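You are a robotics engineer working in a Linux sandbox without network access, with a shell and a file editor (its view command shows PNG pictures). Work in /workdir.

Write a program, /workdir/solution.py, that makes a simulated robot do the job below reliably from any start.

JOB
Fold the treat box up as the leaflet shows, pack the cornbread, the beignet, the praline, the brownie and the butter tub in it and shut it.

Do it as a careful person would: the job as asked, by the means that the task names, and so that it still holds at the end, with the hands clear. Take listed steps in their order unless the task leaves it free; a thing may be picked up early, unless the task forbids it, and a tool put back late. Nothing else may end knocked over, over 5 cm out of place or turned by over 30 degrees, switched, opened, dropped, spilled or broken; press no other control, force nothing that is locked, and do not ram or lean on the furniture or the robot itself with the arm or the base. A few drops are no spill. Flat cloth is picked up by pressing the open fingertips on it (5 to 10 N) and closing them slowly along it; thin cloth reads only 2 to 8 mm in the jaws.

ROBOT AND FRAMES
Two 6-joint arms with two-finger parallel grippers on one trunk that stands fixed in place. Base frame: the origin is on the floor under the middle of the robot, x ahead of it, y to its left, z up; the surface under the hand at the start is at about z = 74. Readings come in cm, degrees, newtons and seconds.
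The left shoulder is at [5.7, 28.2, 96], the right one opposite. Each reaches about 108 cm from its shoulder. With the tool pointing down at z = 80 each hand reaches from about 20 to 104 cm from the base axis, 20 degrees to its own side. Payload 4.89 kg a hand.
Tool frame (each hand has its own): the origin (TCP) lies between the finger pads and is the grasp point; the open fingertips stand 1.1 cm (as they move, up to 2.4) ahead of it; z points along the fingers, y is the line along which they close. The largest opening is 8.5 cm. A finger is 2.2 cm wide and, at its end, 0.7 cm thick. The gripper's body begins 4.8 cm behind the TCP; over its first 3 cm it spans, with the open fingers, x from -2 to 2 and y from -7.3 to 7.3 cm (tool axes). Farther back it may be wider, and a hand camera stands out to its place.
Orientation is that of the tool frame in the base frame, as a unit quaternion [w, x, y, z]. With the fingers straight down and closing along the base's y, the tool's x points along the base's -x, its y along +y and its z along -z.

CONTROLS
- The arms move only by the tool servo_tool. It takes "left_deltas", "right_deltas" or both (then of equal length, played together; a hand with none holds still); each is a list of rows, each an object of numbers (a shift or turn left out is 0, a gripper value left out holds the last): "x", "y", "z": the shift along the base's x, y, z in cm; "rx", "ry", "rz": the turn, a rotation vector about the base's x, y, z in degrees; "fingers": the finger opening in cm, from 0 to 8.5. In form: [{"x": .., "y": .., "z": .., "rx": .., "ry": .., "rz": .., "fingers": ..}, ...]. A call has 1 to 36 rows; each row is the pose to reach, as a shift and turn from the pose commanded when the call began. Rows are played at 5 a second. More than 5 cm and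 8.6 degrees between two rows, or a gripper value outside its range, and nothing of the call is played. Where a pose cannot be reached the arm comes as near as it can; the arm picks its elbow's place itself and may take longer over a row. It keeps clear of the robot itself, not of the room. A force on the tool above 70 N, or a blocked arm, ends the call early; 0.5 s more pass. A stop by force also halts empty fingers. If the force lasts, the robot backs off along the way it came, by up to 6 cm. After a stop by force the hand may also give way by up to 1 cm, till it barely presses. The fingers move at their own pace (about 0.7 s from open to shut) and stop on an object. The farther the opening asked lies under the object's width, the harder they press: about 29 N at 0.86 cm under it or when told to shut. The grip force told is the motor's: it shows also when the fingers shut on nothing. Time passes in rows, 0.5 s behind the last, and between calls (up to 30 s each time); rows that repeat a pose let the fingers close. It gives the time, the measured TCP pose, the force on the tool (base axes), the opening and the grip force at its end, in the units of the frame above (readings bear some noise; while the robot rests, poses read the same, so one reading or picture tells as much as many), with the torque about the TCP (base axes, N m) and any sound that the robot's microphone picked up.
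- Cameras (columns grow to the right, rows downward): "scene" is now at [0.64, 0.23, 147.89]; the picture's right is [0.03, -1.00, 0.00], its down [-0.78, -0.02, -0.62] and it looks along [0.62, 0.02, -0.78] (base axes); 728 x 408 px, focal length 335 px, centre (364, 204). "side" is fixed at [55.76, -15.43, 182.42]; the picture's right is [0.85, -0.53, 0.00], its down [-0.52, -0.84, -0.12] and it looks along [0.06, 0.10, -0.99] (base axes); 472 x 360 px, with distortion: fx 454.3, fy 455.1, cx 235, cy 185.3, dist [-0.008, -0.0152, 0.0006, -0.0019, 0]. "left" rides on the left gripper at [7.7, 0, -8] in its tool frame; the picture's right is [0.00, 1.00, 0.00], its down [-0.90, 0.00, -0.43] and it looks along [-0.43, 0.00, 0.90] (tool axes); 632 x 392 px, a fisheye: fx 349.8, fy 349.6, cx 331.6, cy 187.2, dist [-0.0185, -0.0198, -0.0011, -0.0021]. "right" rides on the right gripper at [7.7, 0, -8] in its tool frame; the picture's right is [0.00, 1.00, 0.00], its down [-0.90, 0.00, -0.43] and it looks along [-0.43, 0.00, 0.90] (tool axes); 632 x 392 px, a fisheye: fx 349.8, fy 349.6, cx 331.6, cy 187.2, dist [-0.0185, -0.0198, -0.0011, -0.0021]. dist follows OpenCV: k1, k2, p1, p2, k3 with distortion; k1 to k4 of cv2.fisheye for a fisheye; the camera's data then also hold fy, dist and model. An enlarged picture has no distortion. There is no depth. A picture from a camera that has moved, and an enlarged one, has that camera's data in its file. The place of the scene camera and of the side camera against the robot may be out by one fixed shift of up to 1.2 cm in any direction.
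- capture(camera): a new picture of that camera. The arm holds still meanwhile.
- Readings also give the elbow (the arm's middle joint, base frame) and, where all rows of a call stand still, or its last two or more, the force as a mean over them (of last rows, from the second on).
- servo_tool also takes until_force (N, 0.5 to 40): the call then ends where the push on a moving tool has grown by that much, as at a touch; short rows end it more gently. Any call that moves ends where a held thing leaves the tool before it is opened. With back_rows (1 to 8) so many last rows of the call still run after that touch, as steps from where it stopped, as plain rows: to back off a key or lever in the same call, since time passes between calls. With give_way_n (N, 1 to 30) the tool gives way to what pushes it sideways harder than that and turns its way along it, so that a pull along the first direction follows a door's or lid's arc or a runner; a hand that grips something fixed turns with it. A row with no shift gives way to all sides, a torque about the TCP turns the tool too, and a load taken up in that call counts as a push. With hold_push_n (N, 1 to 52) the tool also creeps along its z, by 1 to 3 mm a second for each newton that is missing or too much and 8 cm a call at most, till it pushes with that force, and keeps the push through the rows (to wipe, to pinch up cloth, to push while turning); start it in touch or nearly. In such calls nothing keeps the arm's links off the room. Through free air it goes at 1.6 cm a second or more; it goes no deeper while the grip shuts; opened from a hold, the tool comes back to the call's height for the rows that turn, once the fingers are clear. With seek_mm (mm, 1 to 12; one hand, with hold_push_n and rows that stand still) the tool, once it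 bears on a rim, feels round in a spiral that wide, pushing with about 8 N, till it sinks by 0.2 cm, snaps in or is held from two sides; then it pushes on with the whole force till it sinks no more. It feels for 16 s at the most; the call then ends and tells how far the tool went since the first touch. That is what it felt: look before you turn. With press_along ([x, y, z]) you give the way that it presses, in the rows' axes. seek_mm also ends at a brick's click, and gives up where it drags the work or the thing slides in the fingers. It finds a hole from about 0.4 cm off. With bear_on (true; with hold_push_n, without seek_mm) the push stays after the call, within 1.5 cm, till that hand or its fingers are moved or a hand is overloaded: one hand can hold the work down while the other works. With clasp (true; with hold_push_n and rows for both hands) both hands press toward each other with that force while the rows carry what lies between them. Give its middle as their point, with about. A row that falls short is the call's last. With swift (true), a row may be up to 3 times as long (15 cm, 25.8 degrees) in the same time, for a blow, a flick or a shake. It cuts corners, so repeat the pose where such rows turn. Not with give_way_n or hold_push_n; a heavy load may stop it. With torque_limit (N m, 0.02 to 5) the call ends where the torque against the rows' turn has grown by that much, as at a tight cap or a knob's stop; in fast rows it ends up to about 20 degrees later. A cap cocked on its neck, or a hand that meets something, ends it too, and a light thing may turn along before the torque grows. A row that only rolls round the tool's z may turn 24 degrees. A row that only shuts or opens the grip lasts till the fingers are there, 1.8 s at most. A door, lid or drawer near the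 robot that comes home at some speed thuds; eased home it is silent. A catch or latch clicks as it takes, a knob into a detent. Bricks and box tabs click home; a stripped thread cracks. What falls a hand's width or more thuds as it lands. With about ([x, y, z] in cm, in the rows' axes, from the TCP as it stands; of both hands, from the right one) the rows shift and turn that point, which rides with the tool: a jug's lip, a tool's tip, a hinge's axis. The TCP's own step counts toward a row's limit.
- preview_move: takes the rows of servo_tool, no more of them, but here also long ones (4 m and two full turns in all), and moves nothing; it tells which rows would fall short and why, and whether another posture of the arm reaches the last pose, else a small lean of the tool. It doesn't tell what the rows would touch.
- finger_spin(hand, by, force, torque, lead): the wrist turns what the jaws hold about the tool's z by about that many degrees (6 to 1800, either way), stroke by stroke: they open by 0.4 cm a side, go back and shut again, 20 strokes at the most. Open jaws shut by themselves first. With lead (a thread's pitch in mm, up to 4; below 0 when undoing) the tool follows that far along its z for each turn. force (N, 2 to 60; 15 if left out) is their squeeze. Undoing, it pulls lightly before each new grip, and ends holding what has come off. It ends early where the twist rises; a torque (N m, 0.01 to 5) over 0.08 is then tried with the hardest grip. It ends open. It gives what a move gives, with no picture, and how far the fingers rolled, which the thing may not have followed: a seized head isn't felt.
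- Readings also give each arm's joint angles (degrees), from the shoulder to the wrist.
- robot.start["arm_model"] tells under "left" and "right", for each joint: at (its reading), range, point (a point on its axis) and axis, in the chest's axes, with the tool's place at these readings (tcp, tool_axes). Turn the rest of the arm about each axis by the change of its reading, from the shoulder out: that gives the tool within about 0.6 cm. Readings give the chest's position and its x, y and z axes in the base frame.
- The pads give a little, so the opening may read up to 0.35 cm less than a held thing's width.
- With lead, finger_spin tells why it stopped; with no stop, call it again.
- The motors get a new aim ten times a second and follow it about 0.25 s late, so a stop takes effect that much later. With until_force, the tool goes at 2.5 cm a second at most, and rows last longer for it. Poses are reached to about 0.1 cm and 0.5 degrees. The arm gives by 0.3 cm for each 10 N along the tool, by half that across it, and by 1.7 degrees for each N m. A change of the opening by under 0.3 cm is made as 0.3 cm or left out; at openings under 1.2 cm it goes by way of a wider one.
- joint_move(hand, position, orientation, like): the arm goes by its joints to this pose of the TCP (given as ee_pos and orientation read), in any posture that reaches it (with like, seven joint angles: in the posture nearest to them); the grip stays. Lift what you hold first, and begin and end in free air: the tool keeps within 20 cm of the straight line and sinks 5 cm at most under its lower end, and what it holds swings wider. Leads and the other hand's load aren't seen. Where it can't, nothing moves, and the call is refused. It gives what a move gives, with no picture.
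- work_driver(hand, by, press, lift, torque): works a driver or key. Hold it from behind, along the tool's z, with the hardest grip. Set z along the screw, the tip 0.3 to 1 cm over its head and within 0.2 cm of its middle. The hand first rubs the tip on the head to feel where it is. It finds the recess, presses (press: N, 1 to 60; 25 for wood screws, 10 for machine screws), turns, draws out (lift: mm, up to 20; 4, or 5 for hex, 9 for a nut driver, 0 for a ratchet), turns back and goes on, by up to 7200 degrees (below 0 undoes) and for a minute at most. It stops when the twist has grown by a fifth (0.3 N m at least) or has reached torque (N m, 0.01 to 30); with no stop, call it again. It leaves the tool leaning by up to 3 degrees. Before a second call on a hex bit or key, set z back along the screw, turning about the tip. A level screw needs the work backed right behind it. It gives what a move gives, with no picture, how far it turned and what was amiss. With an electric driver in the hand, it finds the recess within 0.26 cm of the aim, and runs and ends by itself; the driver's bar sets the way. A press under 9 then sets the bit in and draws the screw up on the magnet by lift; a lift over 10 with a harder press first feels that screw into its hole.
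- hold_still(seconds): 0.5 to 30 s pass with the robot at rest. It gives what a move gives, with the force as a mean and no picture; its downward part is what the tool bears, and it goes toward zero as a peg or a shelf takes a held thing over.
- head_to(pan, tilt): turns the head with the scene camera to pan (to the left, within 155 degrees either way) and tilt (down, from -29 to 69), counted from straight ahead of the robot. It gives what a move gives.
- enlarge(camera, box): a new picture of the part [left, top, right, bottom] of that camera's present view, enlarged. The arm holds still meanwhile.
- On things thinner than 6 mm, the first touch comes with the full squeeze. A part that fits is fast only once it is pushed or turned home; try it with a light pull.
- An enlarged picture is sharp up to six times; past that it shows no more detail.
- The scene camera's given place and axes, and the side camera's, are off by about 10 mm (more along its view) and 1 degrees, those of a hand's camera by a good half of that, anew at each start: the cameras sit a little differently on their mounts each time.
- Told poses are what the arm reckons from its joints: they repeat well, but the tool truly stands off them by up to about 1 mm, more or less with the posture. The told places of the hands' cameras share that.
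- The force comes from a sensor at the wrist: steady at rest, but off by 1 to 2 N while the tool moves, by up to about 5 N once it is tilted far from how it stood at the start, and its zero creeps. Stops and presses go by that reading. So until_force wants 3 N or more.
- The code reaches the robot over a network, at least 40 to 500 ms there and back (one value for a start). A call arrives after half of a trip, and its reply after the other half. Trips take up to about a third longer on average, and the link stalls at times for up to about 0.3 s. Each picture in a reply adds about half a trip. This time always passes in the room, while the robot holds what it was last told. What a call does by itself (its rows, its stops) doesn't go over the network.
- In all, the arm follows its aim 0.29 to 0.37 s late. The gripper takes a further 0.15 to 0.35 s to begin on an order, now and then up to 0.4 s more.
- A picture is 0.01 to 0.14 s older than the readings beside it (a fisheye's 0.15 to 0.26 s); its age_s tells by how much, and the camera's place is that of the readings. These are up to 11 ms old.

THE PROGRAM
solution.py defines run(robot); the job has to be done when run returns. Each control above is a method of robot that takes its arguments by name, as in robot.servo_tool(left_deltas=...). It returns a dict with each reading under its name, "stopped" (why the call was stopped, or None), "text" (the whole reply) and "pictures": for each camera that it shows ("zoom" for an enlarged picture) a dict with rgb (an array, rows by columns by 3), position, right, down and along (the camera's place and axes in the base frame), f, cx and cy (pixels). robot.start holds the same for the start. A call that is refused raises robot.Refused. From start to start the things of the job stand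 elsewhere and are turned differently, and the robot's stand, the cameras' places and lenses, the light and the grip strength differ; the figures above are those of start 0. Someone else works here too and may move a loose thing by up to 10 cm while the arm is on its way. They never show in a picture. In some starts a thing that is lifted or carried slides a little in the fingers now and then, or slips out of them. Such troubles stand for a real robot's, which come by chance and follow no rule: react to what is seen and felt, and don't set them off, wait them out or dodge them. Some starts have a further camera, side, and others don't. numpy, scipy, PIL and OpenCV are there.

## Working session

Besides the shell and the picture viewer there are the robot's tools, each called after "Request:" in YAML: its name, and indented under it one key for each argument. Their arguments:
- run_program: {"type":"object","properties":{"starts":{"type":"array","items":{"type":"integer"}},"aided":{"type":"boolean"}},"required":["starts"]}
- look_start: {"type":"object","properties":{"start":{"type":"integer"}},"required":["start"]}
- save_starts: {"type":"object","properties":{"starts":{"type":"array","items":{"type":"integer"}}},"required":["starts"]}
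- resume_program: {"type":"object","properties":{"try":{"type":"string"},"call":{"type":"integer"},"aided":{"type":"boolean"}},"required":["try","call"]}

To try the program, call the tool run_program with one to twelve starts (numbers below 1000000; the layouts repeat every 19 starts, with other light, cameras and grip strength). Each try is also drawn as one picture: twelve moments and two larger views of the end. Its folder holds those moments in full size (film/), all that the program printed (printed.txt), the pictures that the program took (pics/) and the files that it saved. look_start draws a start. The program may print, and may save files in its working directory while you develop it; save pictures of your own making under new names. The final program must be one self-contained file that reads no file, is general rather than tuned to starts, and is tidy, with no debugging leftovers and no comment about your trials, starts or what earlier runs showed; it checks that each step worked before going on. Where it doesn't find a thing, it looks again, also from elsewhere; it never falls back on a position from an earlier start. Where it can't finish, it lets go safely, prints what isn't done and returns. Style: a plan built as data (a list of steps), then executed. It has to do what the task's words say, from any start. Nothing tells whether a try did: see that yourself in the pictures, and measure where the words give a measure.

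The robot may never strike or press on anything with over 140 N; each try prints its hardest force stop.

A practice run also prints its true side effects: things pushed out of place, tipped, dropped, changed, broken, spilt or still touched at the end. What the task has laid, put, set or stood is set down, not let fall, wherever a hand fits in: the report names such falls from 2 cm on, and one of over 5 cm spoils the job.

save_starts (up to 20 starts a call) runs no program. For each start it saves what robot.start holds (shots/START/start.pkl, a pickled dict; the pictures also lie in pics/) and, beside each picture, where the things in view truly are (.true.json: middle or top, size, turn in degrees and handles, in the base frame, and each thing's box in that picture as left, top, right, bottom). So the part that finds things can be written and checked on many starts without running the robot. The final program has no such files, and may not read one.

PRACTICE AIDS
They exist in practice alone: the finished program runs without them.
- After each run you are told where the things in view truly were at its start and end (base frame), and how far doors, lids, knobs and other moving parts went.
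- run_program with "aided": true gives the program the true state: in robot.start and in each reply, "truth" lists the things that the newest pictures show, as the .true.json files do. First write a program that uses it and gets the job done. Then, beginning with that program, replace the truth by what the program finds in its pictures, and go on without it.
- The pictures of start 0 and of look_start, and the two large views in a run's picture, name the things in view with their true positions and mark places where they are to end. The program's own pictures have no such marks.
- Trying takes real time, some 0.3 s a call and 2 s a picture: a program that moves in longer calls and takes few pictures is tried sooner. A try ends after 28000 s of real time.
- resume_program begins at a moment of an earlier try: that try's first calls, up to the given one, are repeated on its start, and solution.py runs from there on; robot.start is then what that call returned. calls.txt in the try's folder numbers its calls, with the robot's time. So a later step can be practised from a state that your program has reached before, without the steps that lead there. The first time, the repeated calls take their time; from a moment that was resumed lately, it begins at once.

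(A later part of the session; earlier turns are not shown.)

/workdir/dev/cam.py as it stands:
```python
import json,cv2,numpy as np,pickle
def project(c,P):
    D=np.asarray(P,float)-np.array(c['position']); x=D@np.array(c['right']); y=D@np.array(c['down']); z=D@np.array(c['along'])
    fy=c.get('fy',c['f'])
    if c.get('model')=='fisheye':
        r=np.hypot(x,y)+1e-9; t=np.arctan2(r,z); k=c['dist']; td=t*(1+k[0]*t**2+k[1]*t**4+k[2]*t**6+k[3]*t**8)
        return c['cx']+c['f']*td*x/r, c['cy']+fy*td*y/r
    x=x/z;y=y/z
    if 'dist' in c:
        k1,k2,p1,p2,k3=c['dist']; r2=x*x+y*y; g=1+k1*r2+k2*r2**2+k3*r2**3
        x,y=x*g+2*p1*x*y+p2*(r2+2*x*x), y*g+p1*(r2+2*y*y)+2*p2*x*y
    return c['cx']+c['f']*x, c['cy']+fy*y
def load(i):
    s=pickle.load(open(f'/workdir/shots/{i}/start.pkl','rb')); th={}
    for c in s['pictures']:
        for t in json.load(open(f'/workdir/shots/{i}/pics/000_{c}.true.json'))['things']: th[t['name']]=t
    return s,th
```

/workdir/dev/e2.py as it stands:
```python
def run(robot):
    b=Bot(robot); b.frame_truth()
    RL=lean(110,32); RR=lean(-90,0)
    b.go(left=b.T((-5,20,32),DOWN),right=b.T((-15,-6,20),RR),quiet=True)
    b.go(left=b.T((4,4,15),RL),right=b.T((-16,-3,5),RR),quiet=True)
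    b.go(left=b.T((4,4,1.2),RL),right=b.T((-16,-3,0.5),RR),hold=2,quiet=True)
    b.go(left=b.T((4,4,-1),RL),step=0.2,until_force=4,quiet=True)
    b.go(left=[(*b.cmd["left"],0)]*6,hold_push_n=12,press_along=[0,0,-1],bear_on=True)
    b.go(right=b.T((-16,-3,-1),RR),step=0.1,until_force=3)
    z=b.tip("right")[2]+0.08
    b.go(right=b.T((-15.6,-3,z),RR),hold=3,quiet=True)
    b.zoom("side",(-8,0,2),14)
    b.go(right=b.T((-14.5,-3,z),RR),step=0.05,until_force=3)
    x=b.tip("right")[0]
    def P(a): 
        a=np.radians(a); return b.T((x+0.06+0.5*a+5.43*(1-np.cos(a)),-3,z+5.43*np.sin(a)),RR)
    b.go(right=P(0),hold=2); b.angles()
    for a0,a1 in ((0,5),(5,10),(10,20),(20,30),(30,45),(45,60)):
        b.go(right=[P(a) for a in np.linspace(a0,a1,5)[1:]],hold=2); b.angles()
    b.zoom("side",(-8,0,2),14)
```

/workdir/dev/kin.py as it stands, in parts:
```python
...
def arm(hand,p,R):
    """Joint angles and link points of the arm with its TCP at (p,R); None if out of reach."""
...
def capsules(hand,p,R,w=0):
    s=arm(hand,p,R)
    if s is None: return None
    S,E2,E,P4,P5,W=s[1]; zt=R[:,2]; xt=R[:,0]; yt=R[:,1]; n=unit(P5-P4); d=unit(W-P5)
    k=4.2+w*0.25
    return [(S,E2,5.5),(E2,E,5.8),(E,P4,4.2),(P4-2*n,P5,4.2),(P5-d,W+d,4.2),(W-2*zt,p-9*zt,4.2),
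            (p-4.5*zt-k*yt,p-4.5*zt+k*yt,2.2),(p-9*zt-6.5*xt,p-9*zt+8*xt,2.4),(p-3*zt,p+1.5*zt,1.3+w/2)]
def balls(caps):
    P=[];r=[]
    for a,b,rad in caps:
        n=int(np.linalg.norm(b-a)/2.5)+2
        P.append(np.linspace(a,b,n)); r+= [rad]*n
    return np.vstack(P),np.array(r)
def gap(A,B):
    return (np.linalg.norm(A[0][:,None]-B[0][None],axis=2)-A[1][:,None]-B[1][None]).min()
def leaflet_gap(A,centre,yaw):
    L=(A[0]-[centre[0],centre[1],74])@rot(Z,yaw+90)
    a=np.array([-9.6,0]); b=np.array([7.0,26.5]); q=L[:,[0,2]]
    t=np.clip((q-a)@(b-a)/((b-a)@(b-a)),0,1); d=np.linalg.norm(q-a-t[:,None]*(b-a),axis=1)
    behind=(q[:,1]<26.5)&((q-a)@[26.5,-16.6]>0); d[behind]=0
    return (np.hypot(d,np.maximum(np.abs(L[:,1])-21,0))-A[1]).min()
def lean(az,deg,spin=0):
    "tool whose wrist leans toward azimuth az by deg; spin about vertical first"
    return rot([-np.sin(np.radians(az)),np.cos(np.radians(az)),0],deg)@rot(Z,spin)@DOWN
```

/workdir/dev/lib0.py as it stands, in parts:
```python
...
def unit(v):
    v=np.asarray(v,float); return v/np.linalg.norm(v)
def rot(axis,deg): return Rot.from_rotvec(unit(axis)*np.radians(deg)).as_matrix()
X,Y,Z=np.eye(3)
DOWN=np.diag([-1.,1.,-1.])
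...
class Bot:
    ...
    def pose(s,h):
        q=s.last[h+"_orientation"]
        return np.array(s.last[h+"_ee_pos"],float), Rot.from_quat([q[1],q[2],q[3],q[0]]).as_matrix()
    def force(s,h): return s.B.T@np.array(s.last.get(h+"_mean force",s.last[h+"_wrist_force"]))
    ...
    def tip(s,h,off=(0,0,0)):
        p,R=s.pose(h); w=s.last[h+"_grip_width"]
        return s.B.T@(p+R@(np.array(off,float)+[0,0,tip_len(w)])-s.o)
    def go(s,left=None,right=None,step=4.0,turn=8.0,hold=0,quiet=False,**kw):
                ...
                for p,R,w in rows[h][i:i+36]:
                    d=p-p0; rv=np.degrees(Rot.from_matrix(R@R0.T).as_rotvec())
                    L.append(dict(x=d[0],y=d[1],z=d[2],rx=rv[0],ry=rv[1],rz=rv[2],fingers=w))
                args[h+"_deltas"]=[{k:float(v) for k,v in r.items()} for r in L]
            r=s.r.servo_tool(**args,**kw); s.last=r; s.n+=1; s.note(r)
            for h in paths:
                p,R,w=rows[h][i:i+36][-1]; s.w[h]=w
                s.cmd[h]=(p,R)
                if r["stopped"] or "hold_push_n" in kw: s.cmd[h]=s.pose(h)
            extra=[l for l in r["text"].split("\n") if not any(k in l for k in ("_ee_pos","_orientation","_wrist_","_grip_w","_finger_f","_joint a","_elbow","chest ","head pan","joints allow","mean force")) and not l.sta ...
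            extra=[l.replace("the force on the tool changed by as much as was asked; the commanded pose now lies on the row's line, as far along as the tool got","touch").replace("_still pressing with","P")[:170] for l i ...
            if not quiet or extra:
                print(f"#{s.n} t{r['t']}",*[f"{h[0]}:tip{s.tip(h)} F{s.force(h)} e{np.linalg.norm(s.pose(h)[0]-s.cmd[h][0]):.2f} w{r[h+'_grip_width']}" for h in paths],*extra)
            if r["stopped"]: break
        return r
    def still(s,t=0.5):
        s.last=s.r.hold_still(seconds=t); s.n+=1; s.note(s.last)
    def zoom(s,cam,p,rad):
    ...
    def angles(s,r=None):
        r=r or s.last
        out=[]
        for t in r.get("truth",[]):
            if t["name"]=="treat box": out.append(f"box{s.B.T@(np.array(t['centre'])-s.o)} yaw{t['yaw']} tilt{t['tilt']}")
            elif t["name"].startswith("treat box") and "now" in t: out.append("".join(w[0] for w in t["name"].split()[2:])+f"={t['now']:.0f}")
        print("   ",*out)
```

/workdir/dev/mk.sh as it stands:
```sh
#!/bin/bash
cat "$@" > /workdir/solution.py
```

Request:
run_program:
  starts: [3]
  aided: true

```text
start 3: the program ran to its end; ended at 38 s after 18 calls; force stops 0; side effects: none; picture: runs/007_start3/film.png
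truly, at the start (base frame, cm): treat box middle [39.3, -21.7, 74.1], turned 175.0 degrees; cornbread middle [27.9, 25.5, 75.9], turned -90.0 degrees; treat box inside top [39.3, -21.8, 74.2], turned 175.0 degrees; beignet middle [26.6, 9.5, 76.0], turned -91.0 degrees; praline middle [35.7, 20.9, 75.7], turned -74.0 degrees; brownie middle [27.3, 17.5, 75.8], turned -100.0 degrees; butter tub middle [35.1, 12.9, 75.9], turned -94.0 degrees; box leaflet middle [51.9, 20.5, 87.3], turned -90.0 degrees; door lever middle [67.2, 66.1, 102.1], turned to -0.0 degrees (shut 0.0, open 40.0); treat box left side middle [50.6, -22.8, 74.1], turned to -0.0 degrees (shut 90.0, open 0.0); treat box left front ear middle [51.5, -12.7, 74.1], turned to -0.0 degrees (shut 90.0, open 0.0); treat box left back ear middle [49.6, -32.9, 74.1], turned to 0.0 degrees (shut 90.0, open 0.0); teal cutting board middle [31.3, 17.2, 74.4], turned -94.0 degrees; treat box front wall middle [40.3, -11.6, 74.1], turned to -0.0 degrees (shut 90.0, open 0.0); treat box wall top middle [40.6, -8.7, 74.1], turned to -0.0 degrees (shut 90.0, open 0.0); treat box left lid wing middle [47.7, -42.9, 74.1], turned to 0.0 degrees (shut 90.0, open 0.0)
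truly, at the end (base frame, cm): treat box middle [39.3, -21.7, 74.1], turned 175.0 degrees; cornbread middle [27.9, 25.5, 75.9], turned -90.0 degrees; treat box inside top [39.3, -21.8, 74.2], turned 175.0 degrees; beignet middle [26.6, 9.5, 76.0], turned -91.0 degrees; praline middle [35.7, 20.9, 75.7], turned -74.0 degrees; brownie middle [27.3, 17.5, 75.8], turned -100.0 degrees; butter tub middle [35.1, 12.9, 75.9], turned -94.0 degrees; treat box front wall middle [40.3, -11.6, 74.1], turned to -0.0 degrees (shut 90.0, open 0.0); treat box wall top middle [40.6, -8.7, 74.1], turned to -0.0 degrees (shut 90.0, open 0.0); treat box left front ear middle [51.5, -12.7, 74.1], turned to -0.0 degrees (shut 90.0, open 0.0); treat box left side middle [50.6, -22.8, 74.1], turned to -0.0 degrees (shut 90.0, open 0.0); treat box inner wall middle [40.9, -5.8, 74.1], turned to -0.0 degrees (shut 90.0, open 0.0); treat box right front ear middle [29.1, -10.5, 74.1], turned to -0.0 degrees (shut 90.0, open 0.0); treat box right side middle [28.1, -20.6, 74.1], turned to -0.0 degrees (shut 90.0, open 0.0); treat box back wall middle [38.4, -31.8, 74.1], turned to -0.0 degrees (shut 90.0, open 0.0); treat box left back ear middle [49.6, -32.9, 74.1], turned to 0.0 degrees (shut 90.0, open 0.0)
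truly, parts that move: door lever turns from 0 (shut) to 40 (open) degrees: -0 at the start, -0 to -0 on the way, -0 at the end; treat box left side turns from 90 (shut) to 0 (open) degrees: -0 at the start, -0 to -0 on the way, -0 at the end; treat box left front ear turns from 90 (shut) to 0 (open) degrees: -0 at the start, -0 to -0 on the way, -0 at the end; treat box left back ear turns from 90 (shut) to 0 (open) degrees: 0 at the start, 0 to 0 on the way, 0 at the end; treat box front wall turns from 90 (shut) to 0 (open) degrees: -0 at the start, -0 to -0 on the way, -0 at the end; treat box wall top turns from 90 (shut) to 0 (open) degrees: -0 at the start, -0 to -0 on the way, -0 at the end; treat box left lid wing turns from 90 (shut) to 0 (open) degrees: 0 at the start, 0 to 0 on the way, 0 at the end; treat box right back ear turns from 90 (shut) to 0 (open) degrees: 0 at the start, 0 to 0 on the way, 0 at the end
#2 t5.8 l:tip[ 3.92  4.06 15.04] F[-1.51 -1.14 -0.4 ] e0.11 w0.0 r:tip[-15.91  -3.17   5.51] F[ 0.51 -0.06  0.3 ] e0.54 w0.0 right hand out of reach, approached as far as the arm can: row 7 (row 7: the arm would meet the robot's body; short by 0.6 cm and 0.0 degrees)
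#3 t7.0 l:tip[ 3.96  4.03 11.56] F[-1.46 -0.53 -0.3 ] e10.37 w0.0 r:tip[-15.94  -3.16   5.52] F[ 0.04 -0.5  -0.2 ] e5.02 w0.0 right hand out of reach, approached as far as the arm can: row 1 (row 1: the arm would meet the robot's body; short by 1.1 cm and 0.0 degrees)
#5 t12.4 l:tip[3.98 4.02 6.56] F[-1.76 -0.95  0.4 ] e0.00 w0.0 leftP: 12
#6 t14.4 r:tip[-15.96  -3.15   5.46] F[ 0.01 -0.1   0.  ] e6.46 w0.0 leftP: 12 right hand out of reach, approached as far as the arm can: row 5 (row 5: the arm would meet the robot's body; short by 0.4 cm and 0.0 degrees)
#7 t16.4 r:tip[-15.58  -3.11  11.95] F[-0.51 -0.41  0.  ] e6.41 w0.0 leftP: 12
#10 t22.8 r:tip[-14.5   -3.07  11.95] F[-0.2  -0.02  0.5 ] e6.41 w0.0 leftP: 12
#11 t24.3 r:tip[-14.41  -3.08  11.92] F[-0.04 -0.03  0.28] e6.38 w0.0 leftP: 12
    box[0.  0.  0.1] yaw175.0 tilt0 fw=-0 wt=-0 lfe=-0 ls=-0 iw=-0 rs=-0 rbe=0 rfe=-0 bw=-0
#12 t26.5 r:tip[-14.31  -3.08  12.47] F[-0.03 -0.15 -0.02] e6.46 w0.0 leftP: 12
    box[0.  0.  0.1] yaw175.0 tilt0 fw=-0 wt=-0 lfe=-0 ls=-0 iw=-0 rs=-0 rbe=0 rfe=-0 bw=-0
#13 t28.7 r:tip[-14.21  -3.09  12.91] F[ 0.04 -0.06 -0.16] e6.43 w0.0 leftP: 12
    box[0.  0.  0.1] yaw175.0 tilt0 fw=-0 wt=-0 lfe=-0 ls=-0 iw=-0 rs=-0 rbe=0 rfe=-0 bw=-0
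#14 t30.9 r:tip[-13.9   -3.11  13.85] F[-0.1   0.03 -0.12] e6.45 w0.0 leftP: 12
    box[0.  0.  0.1] yaw175.0 tilt0 fw=-0 wt=-0 lfe=-0 ls=-0 iw=-0 rs=-0 rfe=-0 bw=-0 rbe=0
#15 t33.1 r:tip[-13.39  -3.15  14.62] F[-0.38  0.04 -0.47] e6.37 w0.0 leftP: 12
    box[0.  0.  0.1] yaw175.0 tilt0 fw=-0 wt=-0 lfe=-0 ls=-0 iw=-0 rfe=-0 rs=-0 bw=-0 rbe=0
#16 t35.3 r:tip[-12.4   -3.12  15.8 ] F[-0.06  0.24 -0.02] e6.42 w0.0 leftP: 12
    box[0.  0.  0.1] yaw175.0 tilt0 fw=-0 wt=-0 lfe=-0 ls=-0 iw=-0 rfe=-0 rs=-0 bw=-0 lbe=0
#17 t37.5 r:tip[-11.17  -3.08  16.63] F[ 0.24  0.08 -0.05] e6.39 w0.0 leftP: 12
    box[0.  0.  0.1] yaw175.0 tilt0 fw=-0 wt=-0 lfe=-0 ls=-0 iw=-0 rfe=-0 rs=-0 bw=-0 lbe=0
```

```bash
cd /workdir; python3 - <<'EOF'
s=open('dev/lib0.py').read()
s=s.replace('''if r["stopped"] or "hold_push_n" in kw: s.cmd[h]=s.pose(h)''','''if r["stopped"] or "hold_push_n" in kw or "out of reach" in r["text"]: s.cmd[h]=s.pose(h)''')
s=s.replace('''            if r["stopped"]: break''','''            if "out of reach" in r["text"] or "leant" in r["text"]: raise SystemExit
            if r["stopped"]: break''')
open('dev/lib0.py','w').write(s)
EOF
cat > dev/t.py <<'EOF'
exec(open('/workdir/dev/lib0.py').read()); exec(open('/workdir/dev/kin.py').read())
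from cam import *
s,th=load(5); bx=th['treat box']; l=th['box leaflet']
B=rot(Z,bx['yaw']+180); o=np.array(bx['centre'])
def T(p,R): R=B@R; return o+B@np.array(p)-2.4*R[:,2],R
for az in (90,120,150):
  for t in (20,30,40):
   try:
    L=balls(capsules('left',*T((4,4,0),lean(az,t)))); 
    print(az,t,arm('left',*T((4,4,0),lean(az,t)))[0],round(leaflet_gap(L,l['centre'],l['yaw']),1),np.array([round(gap(L,balls(capsules('right',*T(p,lean(-120,10))))),1) for p in [(-15,-2,0),(-7,-2,3),(15,-2,0),(7,-3,3)]]))
   except Exception as e: print(az,t,'x')
EOF
cd dev; python3 t.py; cd ..; sed -i 's/RL=lean(110,32); RR=lean(-90,0)/RL=lean(120,35); RR=lean(-90,0)/' dev/e2.py;  dev/mk.sh dev/lib0.py dev/kin.py dev/e2.py
```

```text
90 20 [ 28.7   65.26  49.3  123.85  72.21  28.15] 8.7 [ 8.1  3.1  2.3 -0.3]
90 30 [ 26.07  63.9   56.52 133.67  62.84  27.29] 7.8 [9.9 4.7 3.5 0.6]
90 40 [ 23.58  64.27  61.5  142.92  53.29  27.31] 5.0 [10.9  6.4  4.9  1.7]
120 20 [ 30.92  62.4   57.53 137.24  79.83  30.47] 10.8 [7.  1.8 2.6 0.5]
120 30 [ 29.31  60.94  66.57 153.43  74.33  30.94] 10.0 [7.1 3.3 3.8 1.5]
120 40 [ 27.72  61.69  72.6  169.02  68.77  32.43] 9.4 [7.4 4.8 5.1 2.8]
150 20 [ 34.14  62.38  58.32 140.69  90.73  32.01] 11.7 [5.2 0.5 2.5 1.2]
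150 30 [ 34.26  61.14  67.3  158.42  91.13  31.96] 11.3 [4.6 1.8 3.7 2.3]
150 40 [ 34.38  62.09  73.16 175.22  91.53  31.82] 11.0 [4.8 1.9 4.9 3.5]
```

Request:
run_program:
  starts: [5]
  aided: true

```text
start 5: the program ran to its end; ended at 29 s after 18 calls; force stops 0; side effects: treat box is still touched; picture: runs/008_start5/film.png
truly, at the start (base frame, cm): treat box middle [68.9, -23.1, 74.1], turned 178.0 degrees; cornbread middle [57.0, 21.4, 75.9], turned -86.0 degrees; treat box inside top [68.9, -23.2, 74.2], turned 178.0 degrees; beignet middle [57.0, 5.4, 76.0], turned -87.0 degrees; praline middle [65.2, 17.3, 75.7], turned -70.0 degrees; brownie middle [57.0, 13.4, 75.8], turned -96.0 degrees; butter tub middle [65.2, 9.3, 75.9], turned -90.0 degrees; treat box right side middle [57.6, -22.6, 74.1], turned to -0.0 degrees (shut 90.0, open 0.0); treat box right front ear middle [58.0, -12.5, 74.1], turned to -0.0 degrees (shut 90.0, open 0.0); treat box right back ear middle [57.2, -32.7, 74.1], turned to 0.0 degrees (shut 90.0, open 0.0); treat box front wall middle [69.3, -12.9, 74.1], turned to -0.0 degrees (shut 90.0, open 0.0); box leaflet middle [81.9, 20.5, 87.3], turned -90.0 degrees; treat box wall top middle [69.4, -10.0, 74.1], turned to -0.0 degrees (shut 90.0, open 0.0); treat box inner wall middle [69.5, -7.1, 74.1], turned to -0.0 degrees (shut 90.0, open 0.0); treat box back wall middle [68.5, -33.3, 74.1], turned to -0.0 degrees (shut 90.0, open 0.0); teal cutting board middle [61.0, 13.4, 74.4], turned -90.0 degrees
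truly, at the end (base frame, cm): treat box middle [69.0, -23.1, 74.1], turned 178.0 degrees; cornbread middle [57.0, 21.4, 75.9], turned -86.0 degrees; treat box inside top [69.0, -23.2, 74.2], turned 178.0 degrees; beignet middle [57.0, 5.4, 76.0], turned -87.0 degrees; praline middle [65.2, 17.3, 75.7], turned -70.0 degrees; brownie middle [57.0, 13.4, 75.8], turned -96.0 degrees; butter tub middle [65.2, 9.3, 75.9], turned -90.0 degrees; treat box front wall middle [69.4, -12.9, 74.1], turned to 0.0 degrees (shut 90.0, open 0.0); treat box right side middle [57.7, -22.7, 74.1], turned to 0.1 degrees (shut 90.0, open 0.0); treat box wall top middle [69.5, -10.0, 74.1], turned to -0.0 degrees (shut 90.0, open 0.0); treat box left front ear middle [80.6, -13.4, 74.1], turned to 0.0 degrees (shut 90.0, open 0.0); treat box left side middle [80.3, -23.5, 74.1], turned to 0.0 degrees (shut 90.0, open 0.0); treat box right back ear middle [57.3, -32.8, 74.1], turned to 0.0 degrees (shut 90.0, open 0.0); treat box inner wall middle [69.6, -7.1, 74.1], turned to -0.0 degrees (shut 90.0, open 0.0); treat box right front ear middle [58.1, -12.5, 74.1], turned to 0.0 degrees (shut 90.0, open 0.0); treat box back wall middle [68.6, -33.3, 74.1], turned to 0.0 degrees (shut 90.0, open 0.0)
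truly, parts that move: treat box right side turns from 90 (shut) to 0 (open) degrees: -0 at the start, -0 to 9.3 on the way, 0.1 at the end; treat box right front ear turns from 90 (shut) to 0 (open) degrees: -0 at the start, -0 to -0 on the way, 0 at the end; treat box right back ear turns from 90 (shut) to 0 (open) degrees: 0 at the start, 0 to 0 on the way, 0 at the end; treat box front wall turns from 90 (shut) to 0 (open) degrees: -0 at the start, -0 to -0 on the way, 0 at the end; treat box wall top turns from 90 (shut) to 0 (open) degrees: -0 at the start, -0 to -0 on the way, -0 at the end; treat box inner wall turns from 90 (shut) to 0 (open) degrees: -0 at the start, -0 to -0 on the way, -0 at the end; treat box back wall turns from 90 (shut) to 0 (open) degrees: -0 at the start, -0 to -0 on the way, 0 at the end; treat box right lid wing turns from 90 (shut) to 0 (open) degrees: 0 at the start, 0 to 0 on the way, 0 at the end
#4 t8.3 l:tip[3.98 4.03 0.66] F[-1.18 -0.64  2.  ] e0.00 w0.0 stopped in row 6 (left hand): touch
#5 t10.1 l:tip[3.98 4.04 0.5 ] F[-3.87  0.89  9.82] e0.00 w0.0 leftP: 12
#6 t12.3 r:tip[-16.04  -2.97  -0.05] F[-0.48 -0.62  2.4 ] e0.00 w0.0 leftP: 12 stopped in row 8 (right hand): touch
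#7 t13.8 r:tip[-15.59  -3.04  -0.02] F[-0.09 -0.22  0.06] e0.06 w0.0 leftP: 12
#10 t17.1 r:tip[-15.13  -3.06   0.02] F[-0.29 -0.21 -0.2 ] e0.00 w0.0 leftP: 12 stopped in row 13 (right hand): touch
#11 t18.4 r:tip[-15.09  -2.97   0.06] F[-2.24 -1.44  0.14] e0.05 w0.0 leftP: 12
    box[0.  0.  0.1] yaw178.0 tilt0 rs=0 fw=0 rbe=0 wt=-0 lfe=0 ls=0 iw=-0 rfe=0 bw=0
#12 t20.2 r:tip[-15.06  -2.95   0.44] F[-2.57 -1.11 -0.72] e0.09 w0.0 leftP: 12
    box[0.  0.  0.1] yaw178.0 tilt0 rs=4 fw=0 rbe=0 wt=-0 lfe=0 ls=0 iw=-0 rfe=0 bw=0
#13 t22.0 r:tip[-14.94  -2.98   0.95] F[-3.08 -1.34 -1.17] e0.04 w0.0 leftP: 12
    box[0.1 0.  0.1] yaw178.0 tilt0 rs=9 fw=0 rbe=0 wt=-0 lfe=0 ls=0 iw=-0 rfe=0 bw=0
#14 t23.9 r:tip[-14.54  -2.89   1.9 ] F[-0.24 -0.52 -0.29] e0.12 w0.0 leftP: 12
    box[0.1 0.  0.1] yaw178.0 tilt0 rs=0 fw=0 wt=-0 rbe=0 lfe=0 ls=0 iw=-0 rfe=0 bw=0
#15 t25.7 r:tip[-14.05  -2.95   2.7 ] F[-0.2  -0.53 -0.03] e0.08 w0.0 leftP: 12
    box[0.1 0.  0.1] yaw178.0 tilt0 fw=0 rs=0 wt=-0 rbe=0 lfe=0 ls=0 iw=-0 rfe=0 bw=0
#16 t27.5 r:tip[-13.03  -2.98   3.86] F[ 0.1  -0.29 -0.37] e0.06 w0.0 leftP: 12
    box[0.1 0.  0.1] yaw178.0 tilt0 fw=0 rs=0 wt=-0 rbe=0 lfe=0 ls=0 iw=-0 rfe=0 bw=0
#17 t29.4 r:tip[-11.85  -3.     4.67] F[-0.15 -0.33 -0.2 ] e0.07 w0.0 leftP: 12
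    box[0.1 0.  0.1] yaw178.0 tilt0 fw=0 rs=0 wt=-0 lfe=0 ls=0 rbe=0 iw=-0 rfe=0 bw=0
```

```bash
cd /workdir; cat runs/008*/calls.txt | head -12; cat > dev/e2.py <<'EOF'
def run(robot):
    b=Bot(robot); b.o=np.array([68.9,-23.1,74.]); b.B=rot(Z,-2)
    RR=DOWN
    b.zoom("side",(-8,0,2),14)
    z=-0.02
    b.go(right=b.T((-15.5,-1,z),RR),hold=2)
    b.go(right=b.T((-14.5,-1,z),RR),step=0.05,until_force=4)
    x=b.tip("right")[0]
    def P(a,pre=0.12): 
        a=np.radians(a); return b.T((x+pre+0.5*a+5.43*(1-np.cos(a)),-1,z+5.43*np.sin(a)),RR)
    b.go(right=P(0),hold=2); b.angles()
    b.go(right=[P(a) for a in (5,12,19,25)]); b.angles()
    b.still(1); print(b.force("right")); b.angles()
    b.still(2); print(b.force("right")); b.angles()
    b.go(right=P(25,-1.0),hold=2); b.angles()
    b.still(3); b.angles()
EOF
dev/mk.sh dev/lib0.py dev/kin.py dev/e2.py
```

```text
1 2.6 s servo_tool
2 4.7 s servo_tool
3 6.5 s servo_tool
4 8.3 s servo_tool
5 10.1 s servo_tool
6 12.3 s servo_tool
7 13.8 s servo_tool
8 13.8 s capture
9 13.9 s enlarge
10 17.1 s servo_tool
11 18.4 s servo_tool
12 20.2 s servo_tool
```

Request:
resume_program:
  try: "008_start5"
  call: 7
  aided: true

```text
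start 5: the program ran to its end; ended at 30 s after 10 calls; force stops 0; side effects: treat box is still touched; picture: runs/009_start5/film.png
truly, at the start (base frame, cm): treat box middle [68.9, -23.1, 74.1], turned 178.0 degrees; cornbread middle [57.0, 21.4, 75.9], turned -86.0 degrees; treat box inside top [68.9, -23.2, 74.2], turned 178.0 degrees; beignet middle [57.0, 5.4, 76.0], turned -87.0 degrees; praline middle [65.2, 17.3, 75.7], turned -70.0 degrees; brownie middle [57.0, 13.4, 75.8], turned -96.0 degrees; butter tub middle [65.2, 9.3, 75.9], turned -90.0 degrees; treat box right side middle [57.6, -22.6, 74.1], turned to -0.0 degrees (shut 90.0, open 0.0); treat box right front ear middle [58.0, -12.5, 74.1], turned to -0.0 degrees (shut 90.0, open 0.0); treat box right back ear middle [57.2, -32.7, 74.1], turned to 0.0 degrees (shut 90.0, open 0.0); treat box front wall middle [69.3, -12.9, 74.1], turned to -0.0 degrees (shut 90.0, open 0.0); box leaflet middle [81.9, 20.5, 87.3], turned -90.0 degrees; treat box wall top middle [69.4, -10.0, 74.1], turned to -0.0 degrees (shut 90.0, open 0.0); treat box inner wall middle [69.5, -7.1, 74.1], turned to -0.0 degrees (shut 90.0, open 0.0); treat box back wall middle [68.5, -33.3, 74.1], turned to -0.0 degrees (shut 90.0, open 0.0); teal cutting board middle [61.0, 13.4, 74.4], turned -90.0 degrees
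truly, at the end (base frame, cm): treat box middle [69.1, -23.1, 74.1], turned 178.0 degrees; cornbread middle [57.0, 21.4, 75.9], turned -86.0 degrees; treat box inside top [69.1, -23.2, 74.2], turned 178.0 degrees; beignet middle [57.0, 5.4, 76.0], turned -87.0 degrees; praline middle [65.2, 17.3, 75.7], turned -70.0 degrees; brownie middle [57.0, 13.4, 75.8], turned -96.0 degrees; butter tub middle [65.2, 9.3, 75.9], turned -90.0 degrees; treat box right side middle [57.8, -22.8, 74.5], turned to 7.5 degrees (shut 90.0, open 0.0); treat box front wall middle [69.4, -13.0, 74.1], turned to 0.0 degrees (shut 90.0, open 0.0); treat box wall top middle [69.5, -10.0, 74.1], turned to -0.0 degrees (shut 90.0, open 0.0); treat box left front ear middle [80.7, -13.3, 74.1], turned to 0.0 degrees (shut 90.0, open 0.0); treat box left side middle [80.4, -23.5, 74.1], turned to 0.0 degrees (shut 90.0, open 0.0); treat box right back ear middle [57.5, -32.9, 74.5], turned to 0.0 degrees (shut 90.0, open 0.0); treat box inner wall middle [69.6, -7.1, 74.1], turned to -0.0 degrees (shut 90.0, open 0.0); treat box right front ear middle [58.2, -12.6, 74.5], turned to 0.0 degrees (shut 90.0, open 0.0); treat box back wall middle [68.7, -33.3, 74.1], turned to 0.0 degrees (shut 90.0, open 0.0)
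truly, parts that move: treat box right side turns from 90 (shut) to 0 (open) degrees: -0 at the start, -0 to 23.3 on the way, 7.5 at the end; treat box right front ear turns from 90 (shut) to 0 (open) degrees: -0 at the start, -0 to -0 on the way, 0 at the end; treat box right back ear turns from 90 (shut) to 0 (open) degrees: 0 at the start, 0 to 0 on the way, 0 at the end; treat box front wall turns from 90 (shut) to 0 (open) degrees: -0 at the start, -0 to -0 on the way, 0 at the end; treat box wall top turns from 90 (shut) to 0 (open) degrees: -0 at the start, -0 to -0 on the way, -0 at the end; treat box inner wall turns from 90 (shut) to 0 (open) degrees: -0 at the start, -0 to -0 on the way, -0 at the end; treat box back wall turns from 90 (shut) to 0 (open) degrees: -0 at the start, -0 to -0 on the way, 0 at the end; treat box right lid wing turns from 90 (shut) to 0 (open) degrees: 0 at the start, 0 to 0 on the way, 0 at the end
#3 t15.1 r:tip[-15.52  -1.01  -0.  ] F[ 0.38 -0.41 -0.08] e0.03 w0.0 leftP: 12
#4 t18.4 r:tip[-15.09  -1.01   0.01] F[-0.29 -0.41  0.  ] e0.00 w0.0 leftP: 12 stopped in row 13 (right hand): touch
#5 t19.6 r:tip[-15.05  -0.98  -0.07] F[-3.36 -1.13  0.96] e0.08 w0.0 leftP: 12
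    box[0.  0.  0.1] yaw178.0 tilt0 rs=0 fw=0 wt=-0 lfe=0 ls=0 rbe=0 iw=-0 rfe=0 bw=0
#6 t21.0 r:tip[-14.42  -1.04   2.22] F[-5.36 -1.19 -0.4 ] e0.17 w0.0 leftP: 12
    box[0.2  0.01 0.1 ] yaw178.0 tilt0 rs=23 fw=0 wt=-0 lfe=0 ls=0 rbe=0 iw=-0 rfe=0 bw=0
[-5.35 -1.25 -0.33]
    box[0.2  0.01 0.1 ] yaw178.0 tilt0 rs=23 fw=0 wt=-0 lfe=0 ls=0 rbe=0 iw=-0 rfe=0 bw=0
[-5.18 -1.34 -0.25]
    box[0.2  0.01 0.1 ] yaw178.0 tilt0 rs=23 fw=0 wt=-0 lfe=0 ls=0 rbe=0 iw=-0 rfe=0 bw=0
#9 t26.4 r:tip[-15.38  -0.96   2.25] F[ 0.13 -0.49  0.04] e0.04 w0.0 leftP: 12
    box[0.2  0.01 0.1 ] yaw178.0 tilt0 rs=8 fw=0 wt=-0 lfe=0 ls=0 rbe=0 iw=-0 rfe=0 bw=0
    box[0.2  0.01 0.1 ] yaw178.0 tilt0 rs=8 fw=0 wt=-0 lfe=0 ls=0 rbe=0 iw=-0 rfe=0 bw=0
```

```bash
cd /workdir; tail -3 runs/009*/calls.txt; cat >> dev/lib0.py <<'EOF'
def ang(b,name):
    for t in b.last.get("truth",[]):
        if t["name"]=="treat box "+name: return t["now"]
EOF
cat > dev/e2.py <<'EOF'
def run(robot):
    b=Bot(robot); b.o=np.array([69.1,-23.1,74.]); b.B=rot(Z,-2)
    RR=lean(-90,0)
    def P(a,dz=0.6,dx=0): 
        a=np.radians(a); return b.T((-8.6-1.15-5.43*np.cos(a)+dx,-2,0.1+5.43*np.sin(a)-dz),RR)
    b.go(right=b.T((-15.6,-2,0.1),RR),hold=1,quiet=True)
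    a0=7
    for a1 in (45,70,90,100,110,120,135):
        path=[P(a,0.6,0) if a<90 else P(a,0.6,0.6*np.tan(np.radians(a-90))) for a in np.linspace(a0,a1,6)]
        b.go(right=path,hold=3); a=ang(b,"right side"); f=b.force("right")
        a0=a1-35
        b.go(right=[P(a,0.6,-0.5) for a in np.linspace(a1,a0,4)],hold=2,quiet=True); print("   ",a1,"held",a,"free",ang(b,"right side"),f-b.force("right"))
    b.still(20); b.angles()
    b.zoom("scene",(-8,0,2),14)
EOF
dev/mk.sh dev/lib0.py dev/kin.py dev/e2.py
```

```text
15 25.1 s hold_still
16 26.4 s servo_tool
17 29.9 s hold_still
```

Request:
resume_program:
  try: "009_start5"
  call: 17
  aided: true

```text
start 5: the program ran to its end; ended at 82 s after 18 calls; force stops 0; side effects: treat box is still touched; picture: runs/010_start5/film.png
truly, at the start (base frame, cm): treat box middle [68.9, -23.1, 74.1], turned 178.0 degrees; cornbread middle [57.0, 21.4, 75.9], turned -86.0 degrees; treat box inside top [68.9, -23.2, 74.2], turned 178.0 degrees; beignet middle [57.0, 5.4, 76.0], turned -87.0 degrees; praline middle [65.2, 17.3, 75.7], turned -70.0 degrees; brownie middle [57.0, 13.4, 75.8], turned -96.0 degrees; butter tub middle [65.2, 9.3, 75.9], turned -90.0 degrees; treat box right side middle [57.6, -22.6, 74.1], turned to -0.0 degrees (shut 90.0, open 0.0); treat box right front ear middle [58.0, -12.5, 74.1], turned to -0.0 degrees (shut 90.0, open 0.0); treat box right back ear middle [57.2, -32.7, 74.1], turned to 0.0 degrees (shut 90.0, open 0.0); treat box front wall middle [69.3, -12.9, 74.1], turned to -0.0 degrees (shut 90.0, open 0.0); box leaflet middle [81.9, 20.5, 87.3], turned -90.0 degrees; treat box wall top middle [69.4, -10.0, 74.1], turned to -0.0 degrees (shut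 90.0, open 0.0); treat box inner wall middle [69.5, -7.1, 74.1], turned to -0.0 degrees (shut 90.0, open 0.0); treat box back wall middle [68.5, -33.3, 74.1], turned to -0.0 degrees (shut 90.0, open 0.0); teal cutting board middle [61.0, 13.4, 74.4], turned -90.0 degrees
truly, at the end (base frame, cm): treat box middle [69.1, -23.1, 74.1], turned 178.0 degrees; treat box inside top [69.1, -23.2, 74.2], turned 178.0 degrees; beignet middle [57.0, 5.4, 76.0], turned -87.0 degrees; brownie middle [57.0, 13.4, 75.8], turned -96.0 degrees; butter tub middle [65.2, 9.3, 75.9], turned -90.0 degrees; treat box right side middle [58.6, -22.8, 76.0], turned to 44.5 degrees (shut 90.0, open 0.0); treat box front wall middle [69.4, -13.0, 74.1], turned to 0.0 degrees (shut 90.0, open 0.0); treat box wall top middle [69.5, -10.0, 74.1], turned to -0.0 degrees (shut 90.0, open 0.0); treat box left front ear middle [80.7, -13.3, 74.1], turned to 0.0 degrees (shut 90.0, open 0.0); treat box right back ear middle [58.3, -32.9, 76.0], turned to 0.0 degrees (shut 90.0, open 0.0); treat box left side middle [80.4, -23.5, 74.1], turned to 0.0 degrees (shut 90.0, open 0.0); treat box inner wall middle [69.6, -7.1, 74.1], turned to -0.0 degrees (shut 90.0, open 0.0); treat box right front ear middle [58.9, -12.7, 76.0], turned to 0.0 degrees (shut 90.0, open 0.0); treat box back wall middle [68.8, -33.3, 74.1], turned to 0.0 degrees (shut 90.0, open 0.0); treat box left back ear middle [80.1, -33.6, 74.1], turned to 0.0 degrees (shut 90.0, open 0.0); treat box right lid wing middle [58.1, -43.1, 74.1], turned to 0.0 degrees (shut 90.0, open 0.0)
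truly, parts that move: treat box right side turns from 90 (shut) to 0 (open) degrees: -0 at the start, -0 to 89.9 on the way, 44.5 at the end; treat box right front ear turns from 90 (shut) to 0 (open) degrees: -0 at the start, -0 to -0 on the way, 0 at the end; treat box right back ear turns from 90 (shut) to 0 (open) degrees: 0 at the start, 0 to 0 on the way, 0 at the end; treat box front wall turns from 90 (shut) to 0 (open) degrees: -0 at the start, -0 to -0 on the way, 0 at the end; treat box wall top turns from 90 (shut) to 0 (open) degrees: -0 at the start, -0 to -0 on the way, -0 at the end; treat box inner wall turns from 90 (shut) to 0 (open) degrees: -0 at the start, -0 to -0 on the way, -0 at the end; treat box back wall turns from 90 (shut) to 0 (open) degrees: -0 at the start, -0 to -0 on the way, 0 at the end; treat box left front ear turns from 90 (shut) to 0 (open) degrees: 0 at the start, 0 to 0 on the way, 0 at the end
#1 t30.9 r:tip[-15.65  -2.01   0.13] F[ 0.11 -0.2   0.4 ] e0.06 w0.0 leftP: 12
#2 t33.4 r:tip[-13.83  -2.07   3.41] F[-7.9  -2.69  3.9 ] e0.23 w0.0 leftP: 12
#3 t35.2 r:tip[-15.59  -2.04   0.49] F[ 0.33 -0.28  0.4 ] e0.06 w0.0 leftP: 12
    45 held 38.9 free 14.9 [-8.23 -2.41  3.5 ]
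#4 t37.6 r:tip[-11.65  -2.06   4.84] F[-4.41 -0.19  5.73] e0.24 w0.0 leftP: 12
#5 t39.5 r:tip[-14.68  -2.09   2.65] F[ 0.34 -0.51  0.21] e0.09 w0.0 leftP: 12
    70 held 69.1 free 33.1 [-4.74  0.31  5.52]
#6 t41.9 r:tip[-9.76 -2.03  4.92] F[-1.51 -0.49 -0.22] e0.03 w0.0 leftP: 12
#7 t43.7 r:tip[-13.31  -2.     4.01] F[ 0.38 -0.3   0.25] e0.08 w0.0 leftP: 12
    90 held 89.9 free 44.6 [-1.89 -0.2  -0.47]
#8 t46.2 r:tip[-8.72 -2.    4.87] F[ 0.14 -0.67  0.16] e0.02 w0.0 leftP: 12
#9 t48.0 r:tip[-12.51  -2.01   4.46] F[-0.03 -0.43  0.04] e0.05 w0.0 leftP: 12
    100 held 44.6 free 44.6 [ 0.18 -0.23  0.12]
#10 t50.4 r:tip[-7.66 -2.    4.58] F[-0.06 -0.64  0.11] e0.03 w0.0 leftP: 12
#11 t52.3 r:tip[-11.59  -2.     4.72] F[ 0.09 -0.67  0.04] e0.07 w0.0 leftP: 12
    110 held 44.6 free 44.6 [-0.15  0.02  0.07]
#12 t54.7 r:tip[-6.69 -2.07  4.19] F[ 0.07 -0.7   0.16] e0.07 w0.0 leftP: 12
#13 t56.5 r:tip[-10.72  -2.06   4.89] F[ 0.46 -0.74 -0.08] e0.06 w0.0 leftP: 12
    120 held 44.6 free 44.6 [-0.38  0.05  0.24]
#14 t59.0 r:tip[-5.3  -2.    3.31] F[ 0.29 -0.48  0.31] e0.03 w0.0 leftP: 12
#15 t60.8 r:tip[-9.3  -2.    4.86] F[ 0.16 -0.46  0.1 ] e0.01 w0.0 leftP: 12
    135 held 44.6 free 44.5 [ 0.13 -0.02  0.21]
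    box[0.  0.  0.1] yaw178.0 tilt0 rs=44 fw=0 wt=-0 lfe=0 rbe=0 ls=0 iw=-0 rfe=0 bw=0 lbe=0 rlw=0
```

```bash
cd /workdir; cat > dev/e2.py <<'EOF'
def run(robot):
    b=Bot(robot); b.o=np.array([69.1,-23.1,74.]); b.B=rot(Z,-2)
    RR=lean(180,15)
    b.go(right=b.T((-15,-2,7),DOWN),quiet=True)
    def P(a,r=4.2): 
        "leading lower edge of the fingertip on the outer face"
        a=np.radians(a); p=np.array((-8.6-r*np.cos(a)-0.1*np.sin(a),-3,0.1+r*np.sin(a)-0.1*np.cos(a)))
        return b.T(p,RR,0,off=(-1.1,0,0))
    b.go(right=[b.T((-16,-3,4),RR),P(25)],quiet=True)
    a0=25
    for a1,hold in ((90,0),(90,20),(110,0),(130,0),(150,0),(165,0),(175,0),(175,20)):
        b.go(right=[P(a) for a in np.linspace(a0,a1,12)],hold=3,quiet=True); a=ang(b,"right side"); f=b.force("right")
        if hold: b.still(hold); print(f,b.force("right"))
        a0=a1*0.5-12
        b.go(right=[P(a) for a in np.linspace(a1,a0,8)],hold=2,quiet=True); print("   ",a1,"held",a,"free",ang(b,"right side"),f-b.force("right"))
    b.still(20); b.angles()
    b.zoom("scene",(-8,0,2),14)
EOF
dev/mk.sh dev/lib0.py dev/kin.py dev/e2.py
```

```text
(no output)
```

Request:
resume_program:
  try: "010_start5"
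  call: 24
  aided: true

```text
start 5: the program ran to its end; ended at 158 s after 23 calls; force stops 0; side effects: treat box is still touched; treat box right front ear is still touched; picture: runs/011_start5/film.png
truly, at the start (base frame, cm): treat box middle [68.9, -23.1, 74.1], turned 178.0 degrees; cornbread middle [57.0, 21.4, 75.9], turned -86.0 degrees; treat box inside top [68.9, -23.2, 74.2], turned 178.0 degrees; beignet middle [57.0, 5.4, 76.0], turned -87.0 degrees; praline middle [65.2, 17.3, 75.7], turned -70.0 degrees; brownie middle [57.0, 13.4, 75.8], turned -96.0 degrees; butter tub middle [65.2, 9.3, 75.9], turned -90.0 degrees; treat box right side middle [57.6, -22.6, 74.1], turned to -0.0 degrees (shut 90.0, open 0.0); treat box right front ear middle [58.0, -12.5, 74.1], turned to -0.0 degrees (shut 90.0, open 0.0); treat box right back ear middle [57.2, -32.7, 74.1], turned to 0.0 degrees (shut 90.0, open 0.0); treat box front wall middle [69.3, -12.9, 74.1], turned to -0.0 degrees (shut 90.0, open 0.0); box leaflet middle [81.9, 20.5, 87.3], turned -90.0 degrees; treat box wall top middle [69.4, -10.0, 74.1], turned to -0.0 degrees (shut 90.0, open 0.0); treat box inner wall middle [69.5, -7.1, 74.1], turned to -0.0 degrees (shut 90.0, open 0.0); treat box back wall middle [68.5, -33.3, 74.1], turned to -0.0 degrees (shut 90.0, open 0.0); teal cutting board middle [61.0, 13.4, 74.4], turned -90.0 degrees
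truly, at the end (base frame, cm): treat box middle [69.2, -23.1, 74.1], turned 179.0 degrees; treat box inside top [69.2, -23.2, 74.2], turned 179.0 degrees; beignet middle [57.0, 5.4, 76.0], turned -87.0 degrees; brownie middle [57.0, 13.4, 75.8], turned -96.0 degrees; butter tub middle [65.2, 9.3, 75.9], turned -90.0 degrees; treat box front wall middle [69.4, -12.9, 74.1], turned to 0.0 degrees (shut 90.0, open 0.0); treat box right back ear middle [61.9, -31.2, 77.6], turned to -69.1 degrees (shut 90.0, open 0.0); treat box right side middle [63.1, -23.0, 75.1], turned to 158.9 degrees (shut 90.0, open 0.0); treat box wall top middle [69.5, -10.0, 74.1], turned to -0.0 degrees (shut 90.0, open 0.0); treat box left front ear middle [80.7, -13.2, 74.1], turned to 0.0 degrees (shut 90.0, open 0.0); treat box left side middle [80.5, -23.4, 74.1], turned to 0.1 degrees (shut 90.0, open 0.0); treat box right front ear middle [62.2, -14.9, 77.7], turned to -73.2 degrees (shut 90.0, open 0.0); treat box inner wall middle [69.5, -7.1, 74.1], turned to -0.0 degrees (shut 90.0, open 0.0); treat box back wall middle [68.9, -33.3, 74.1], turned to 0.1 degrees (shut 90.0, open 0.0); treat box left back ear middle [80.2, -33.5, 74.1], turned to 0.1 degrees (shut 90.0, open 0.0); treat box right lid wing middle [58.3, -43.2, 74.1], turned to 0.0 degrees (shut 90.0, open 0.0)
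truly, parts that move: treat box right side turns from 90 (shut) to 0 (open) degrees: -0 at the start, -0 to 164.7 on the way, 158.9 at the end; treat box right front ear turns from 90 (shut) to 0 (open) degrees: -0 at the start, -82 to -0 on the way, -73.2 at the end; treat box right back ear turns from 90 (shut) to 0 (open) degrees: 0 at the start, -82 to 0 on the way, -69.1 at the end; treat box front wall turns from 90 (shut) to 0 (open) degrees: -0 at the start, -0 to -0 on the way, 0 at the end; treat box wall top turns from 90 (shut) to 0 (open) degrees: -0 at the start, -0 to -0 on the way, -0 at the end; treat box inner wall turns from 90 (shut) to 0 (open) degrees: -0 at the start, -0 to -0 on the way, -0 at the end; treat box back wall turns from 90 (shut) to 0 (open) degrees: -0 at the start, -0 to 0.1 on the way, 0.1 at the end; treat box left front ear turns from 90 (shut) to 0 (open) degrees: 0 at the start, 0 to 0 on the way, 0 at the end
#1 t44.6 r:tip[-15.04  -2.03   6.89] F[ 0.01 -0.3   0.  ] e0.13 w0.0 leftP: 12
#2 t45.8 r:tip[-13.56  -3.06   1.4 ] F[-0.69 -0.32  0.3 ] e0.13 w0.0 leftP: 12
#3 t49.4 r:tip[-9.83 -3.07  3.96] F[-1.72  0.34  0.21] e0.11 w0.0 leftP: 12
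#4 t52.1 r:tip[-13.3   -3.04   1.99] F[ 0.02 -0.18  0.07] e0.08 w0.0 leftP: 12
    90 held 88.3 free 46.9 [-1.74  0.52  0.14]
#5 t55.7 r:tip[-9.81 -3.    3.98] F[-1.67 -0.89  0.  ] e0.05 w0.0 leftP: 12
[-1.67 -0.89  0.  ] [-1.58 -0.84  0.  ]
#7 t78.9 r:tip[-13.32  -3.03   1.94] F[0.05 0.18 0.31] e0.11 w0.0 leftP: 12
    90 held 88.4 free 50.4 [-1.72 -1.07 -0.31]
#8 t82.5 r:tip[-8.4  -3.04  3.75] F[-1.41 -1.02  0.92] e0.10 w0.0 leftP: 12
#9 t85.2 r:tip[-12.83  -3.     2.6 ] F[ 0.27 -0.35 -0.12] e0.02 w0.0 leftP: 12
    110 held 108.4 free 56.7 [-1.68 -0.67  1.04]
#10 t88.8 r:tip[-7.08 -3.04  3.1 ] F[-1.11 -0.3   1.26] e0.05 w0.0 leftP: 12
#11 t91.4 r:tip[-12.3   -3.08   3.05] F[ 0.2  -0.26  0.09] e0.11 w0.0 leftP: 12
    130 held 128.6 free 66.7 [-1.31 -0.04  1.17]
#12 t95.1 r:tip[-6.16 -3.01  2.13] F[-4.92 -1.46  6.16] e0.15 w0.0 leftP: 12
#13 t97.7 r:tip[-11.69  -3.05   3.47] F[ 0.33 -0.43  0.29] e0.07 w0.0 leftP: 12
    150 held 146.4 free 76.9 [-5.25 -1.03  5.87]
#14 t101.3 r:tip[-5.7  -3.04  1.3 ] F[-8.63 -2.31 13.47] e0.31 w0.0 leftP: 12
#15 t104.0 r:tip[-11.19  -3.08   3.65] F[ 0.1  -0.32  0.29] e0.13 w0.0 leftP: 12
    165 held 159.3 free 85.2 [-8.74 -2.   13.18]
#16 t107.6 r:tip[-5.64 -3.05  0.91] F[-8.32 -1.82 16.65] e0.65 w0.0 leftP: 12
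#17 t110.2 r:tip[-10.87  -3.01   3.84] F[ 0.2  -0.29  0.01] e0.05 w0.0 leftP: 12
    175 held 164.5 free 159.2 [-8.52 -1.53 16.64]
#18 t113.9 r:tip[-5.62 -3.03  0.89] F[-8.03 -1.82 16.46] e0.62 w0.0 leftP: 12
[-8.03 -1.82 16.46] [-6.65 -1.65 16.17]
#20 t137.1 r:tip[-10.84  -3.08   3.79] F[ 0.24 -0.39 -0.12] e0.11 w0.0 leftP: 12
    175 held 164.6 free 159.0 [-8.28 -1.43 16.58]
    box[0.1 0.  0.1] yaw179.0 tilt0 fw=0 rbe=-69 rs=159 wt=-0 lfe=0 ls=0 rfe=-73 iw=-0 bw=0 lbe=0 rlw=0
```

```bash
cd /workdir; cat > dev/e3.py <<'EOF'
def run(robot):
    b=Bot(robot); b.o=np.array([0,0,74.])
    b.go(left=b.T((40,40,40),DOWN),right=b.T((45,-10,25),DOWN),quiet=True)
    cam=robot.start["pictures"]["scene"]["position"]
    p=np.array([45,-10,25.]); v=unit(b.o+p+[0,-8,0]-cam)
    zt=unit(Y-(Y@v)*v)
    out=[]
    for name,xt,w in (("a",-v,0),("b",-v,8.5),("c",np.cross(zt,v),8.5),("d",np.cross(zt,v),0)):
        R=np.column_stack([xt,np.cross(zt,xt),zt])
        b.go(right=(b.o+p,R,w),hold=4,quiet=True)
        r=b.zoom("scene",p-5*zt,11); c=r["pictures"]["zoom"]; P,R=b.pose("right")
        S=40; a,zz=np.meshgrid(np.arange(-11*S,11*S)/S,np.arange(-15*S,4*S)/S)
        ax=R[:,1] if name in "ab" else R[:,0]
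        D=P+a[...,None]*ax+zz[...,None]*R[:,2]-c["position"]; z=D@c["along"]
        o=cv2.remap(c["rgb"][...,::-1].copy(),(c["cx"]+c["f"]*(D@c["right"])/z).astype("f4"),(c["cy"]+c["f"]*(D@c["down"])/z).astype("f4"),cv2.INTER_CUBIC)
        o=(255*(o/255.)**0.6).astype(np.uint8)
        for k in range(-10,11,2): cv2.line(o,((k+11)*S,0),((k+11)*S,19*S),(0,200,0)); cv2.putText(o,str(k),((k+11)*S,12),0,0.5,(0,0,255))
        for k in range(-14,4,2): cv2.line(o,(0,(k+15)*S),(22*S,(k+15)*S),(0,200,0)); cv2.putText(o,str(k),(0,(k+15)*S),0,0.5,(0,0,255))
        out.append(o)
    cv2.imwrite("grip.png",np.vstack([np.hstack(out[:2]),np.hstack(out[2:])]))
    b.go(right=b.T((45,-20,20),DOWN),quiet=True)
    for w in (0,2,4,6,8.5):
        b.go(right=b.T((48,-20,1),DOWN,w),hold=2,quiet=True)
        b.go(right=b.T((48,-20,-1),DOWN,w),step=0.15,until_force=3,quiet=True)
        b.still(1); print(w,b.last["right_grip_width"],b.pose("right")[0],b.tip("right"),b.force("right"))
        b.go(right=b.T((48,-20,1),DOWN,w),hold=2,quiet=True)
    t=time.time()
    print(robot.preview_move(right_deltas=[{"x":-k,"y":-k} for k in range(10,30,2)]+[{"x":0}])["text"],time.time()-t)
    # drag
    b.go(right=b.T((48,-20,-1),DOWN,8.5),step=0.15,until_force=5)
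    b.go(right=[b.T((48,-20,b.tip("right")[2]),DOWN,8.5)]*4,hold_push_n=6)
    z=b.tip("right")[2]
    b.go(right=b.T((45,-25,z),rot(Z,15)@DOWN,8.5),step=1,turn=2,hold_push_n=6,hold=2); b.angles()
    b.go(right=b.T((45,-25,z+2),rot(Z,15)@DOWN,8.5)); b.angles()
EOF
dev/mk.sh dev/lib0.py dev/kin.py dev/e3.py
```

```text
(no output)
```

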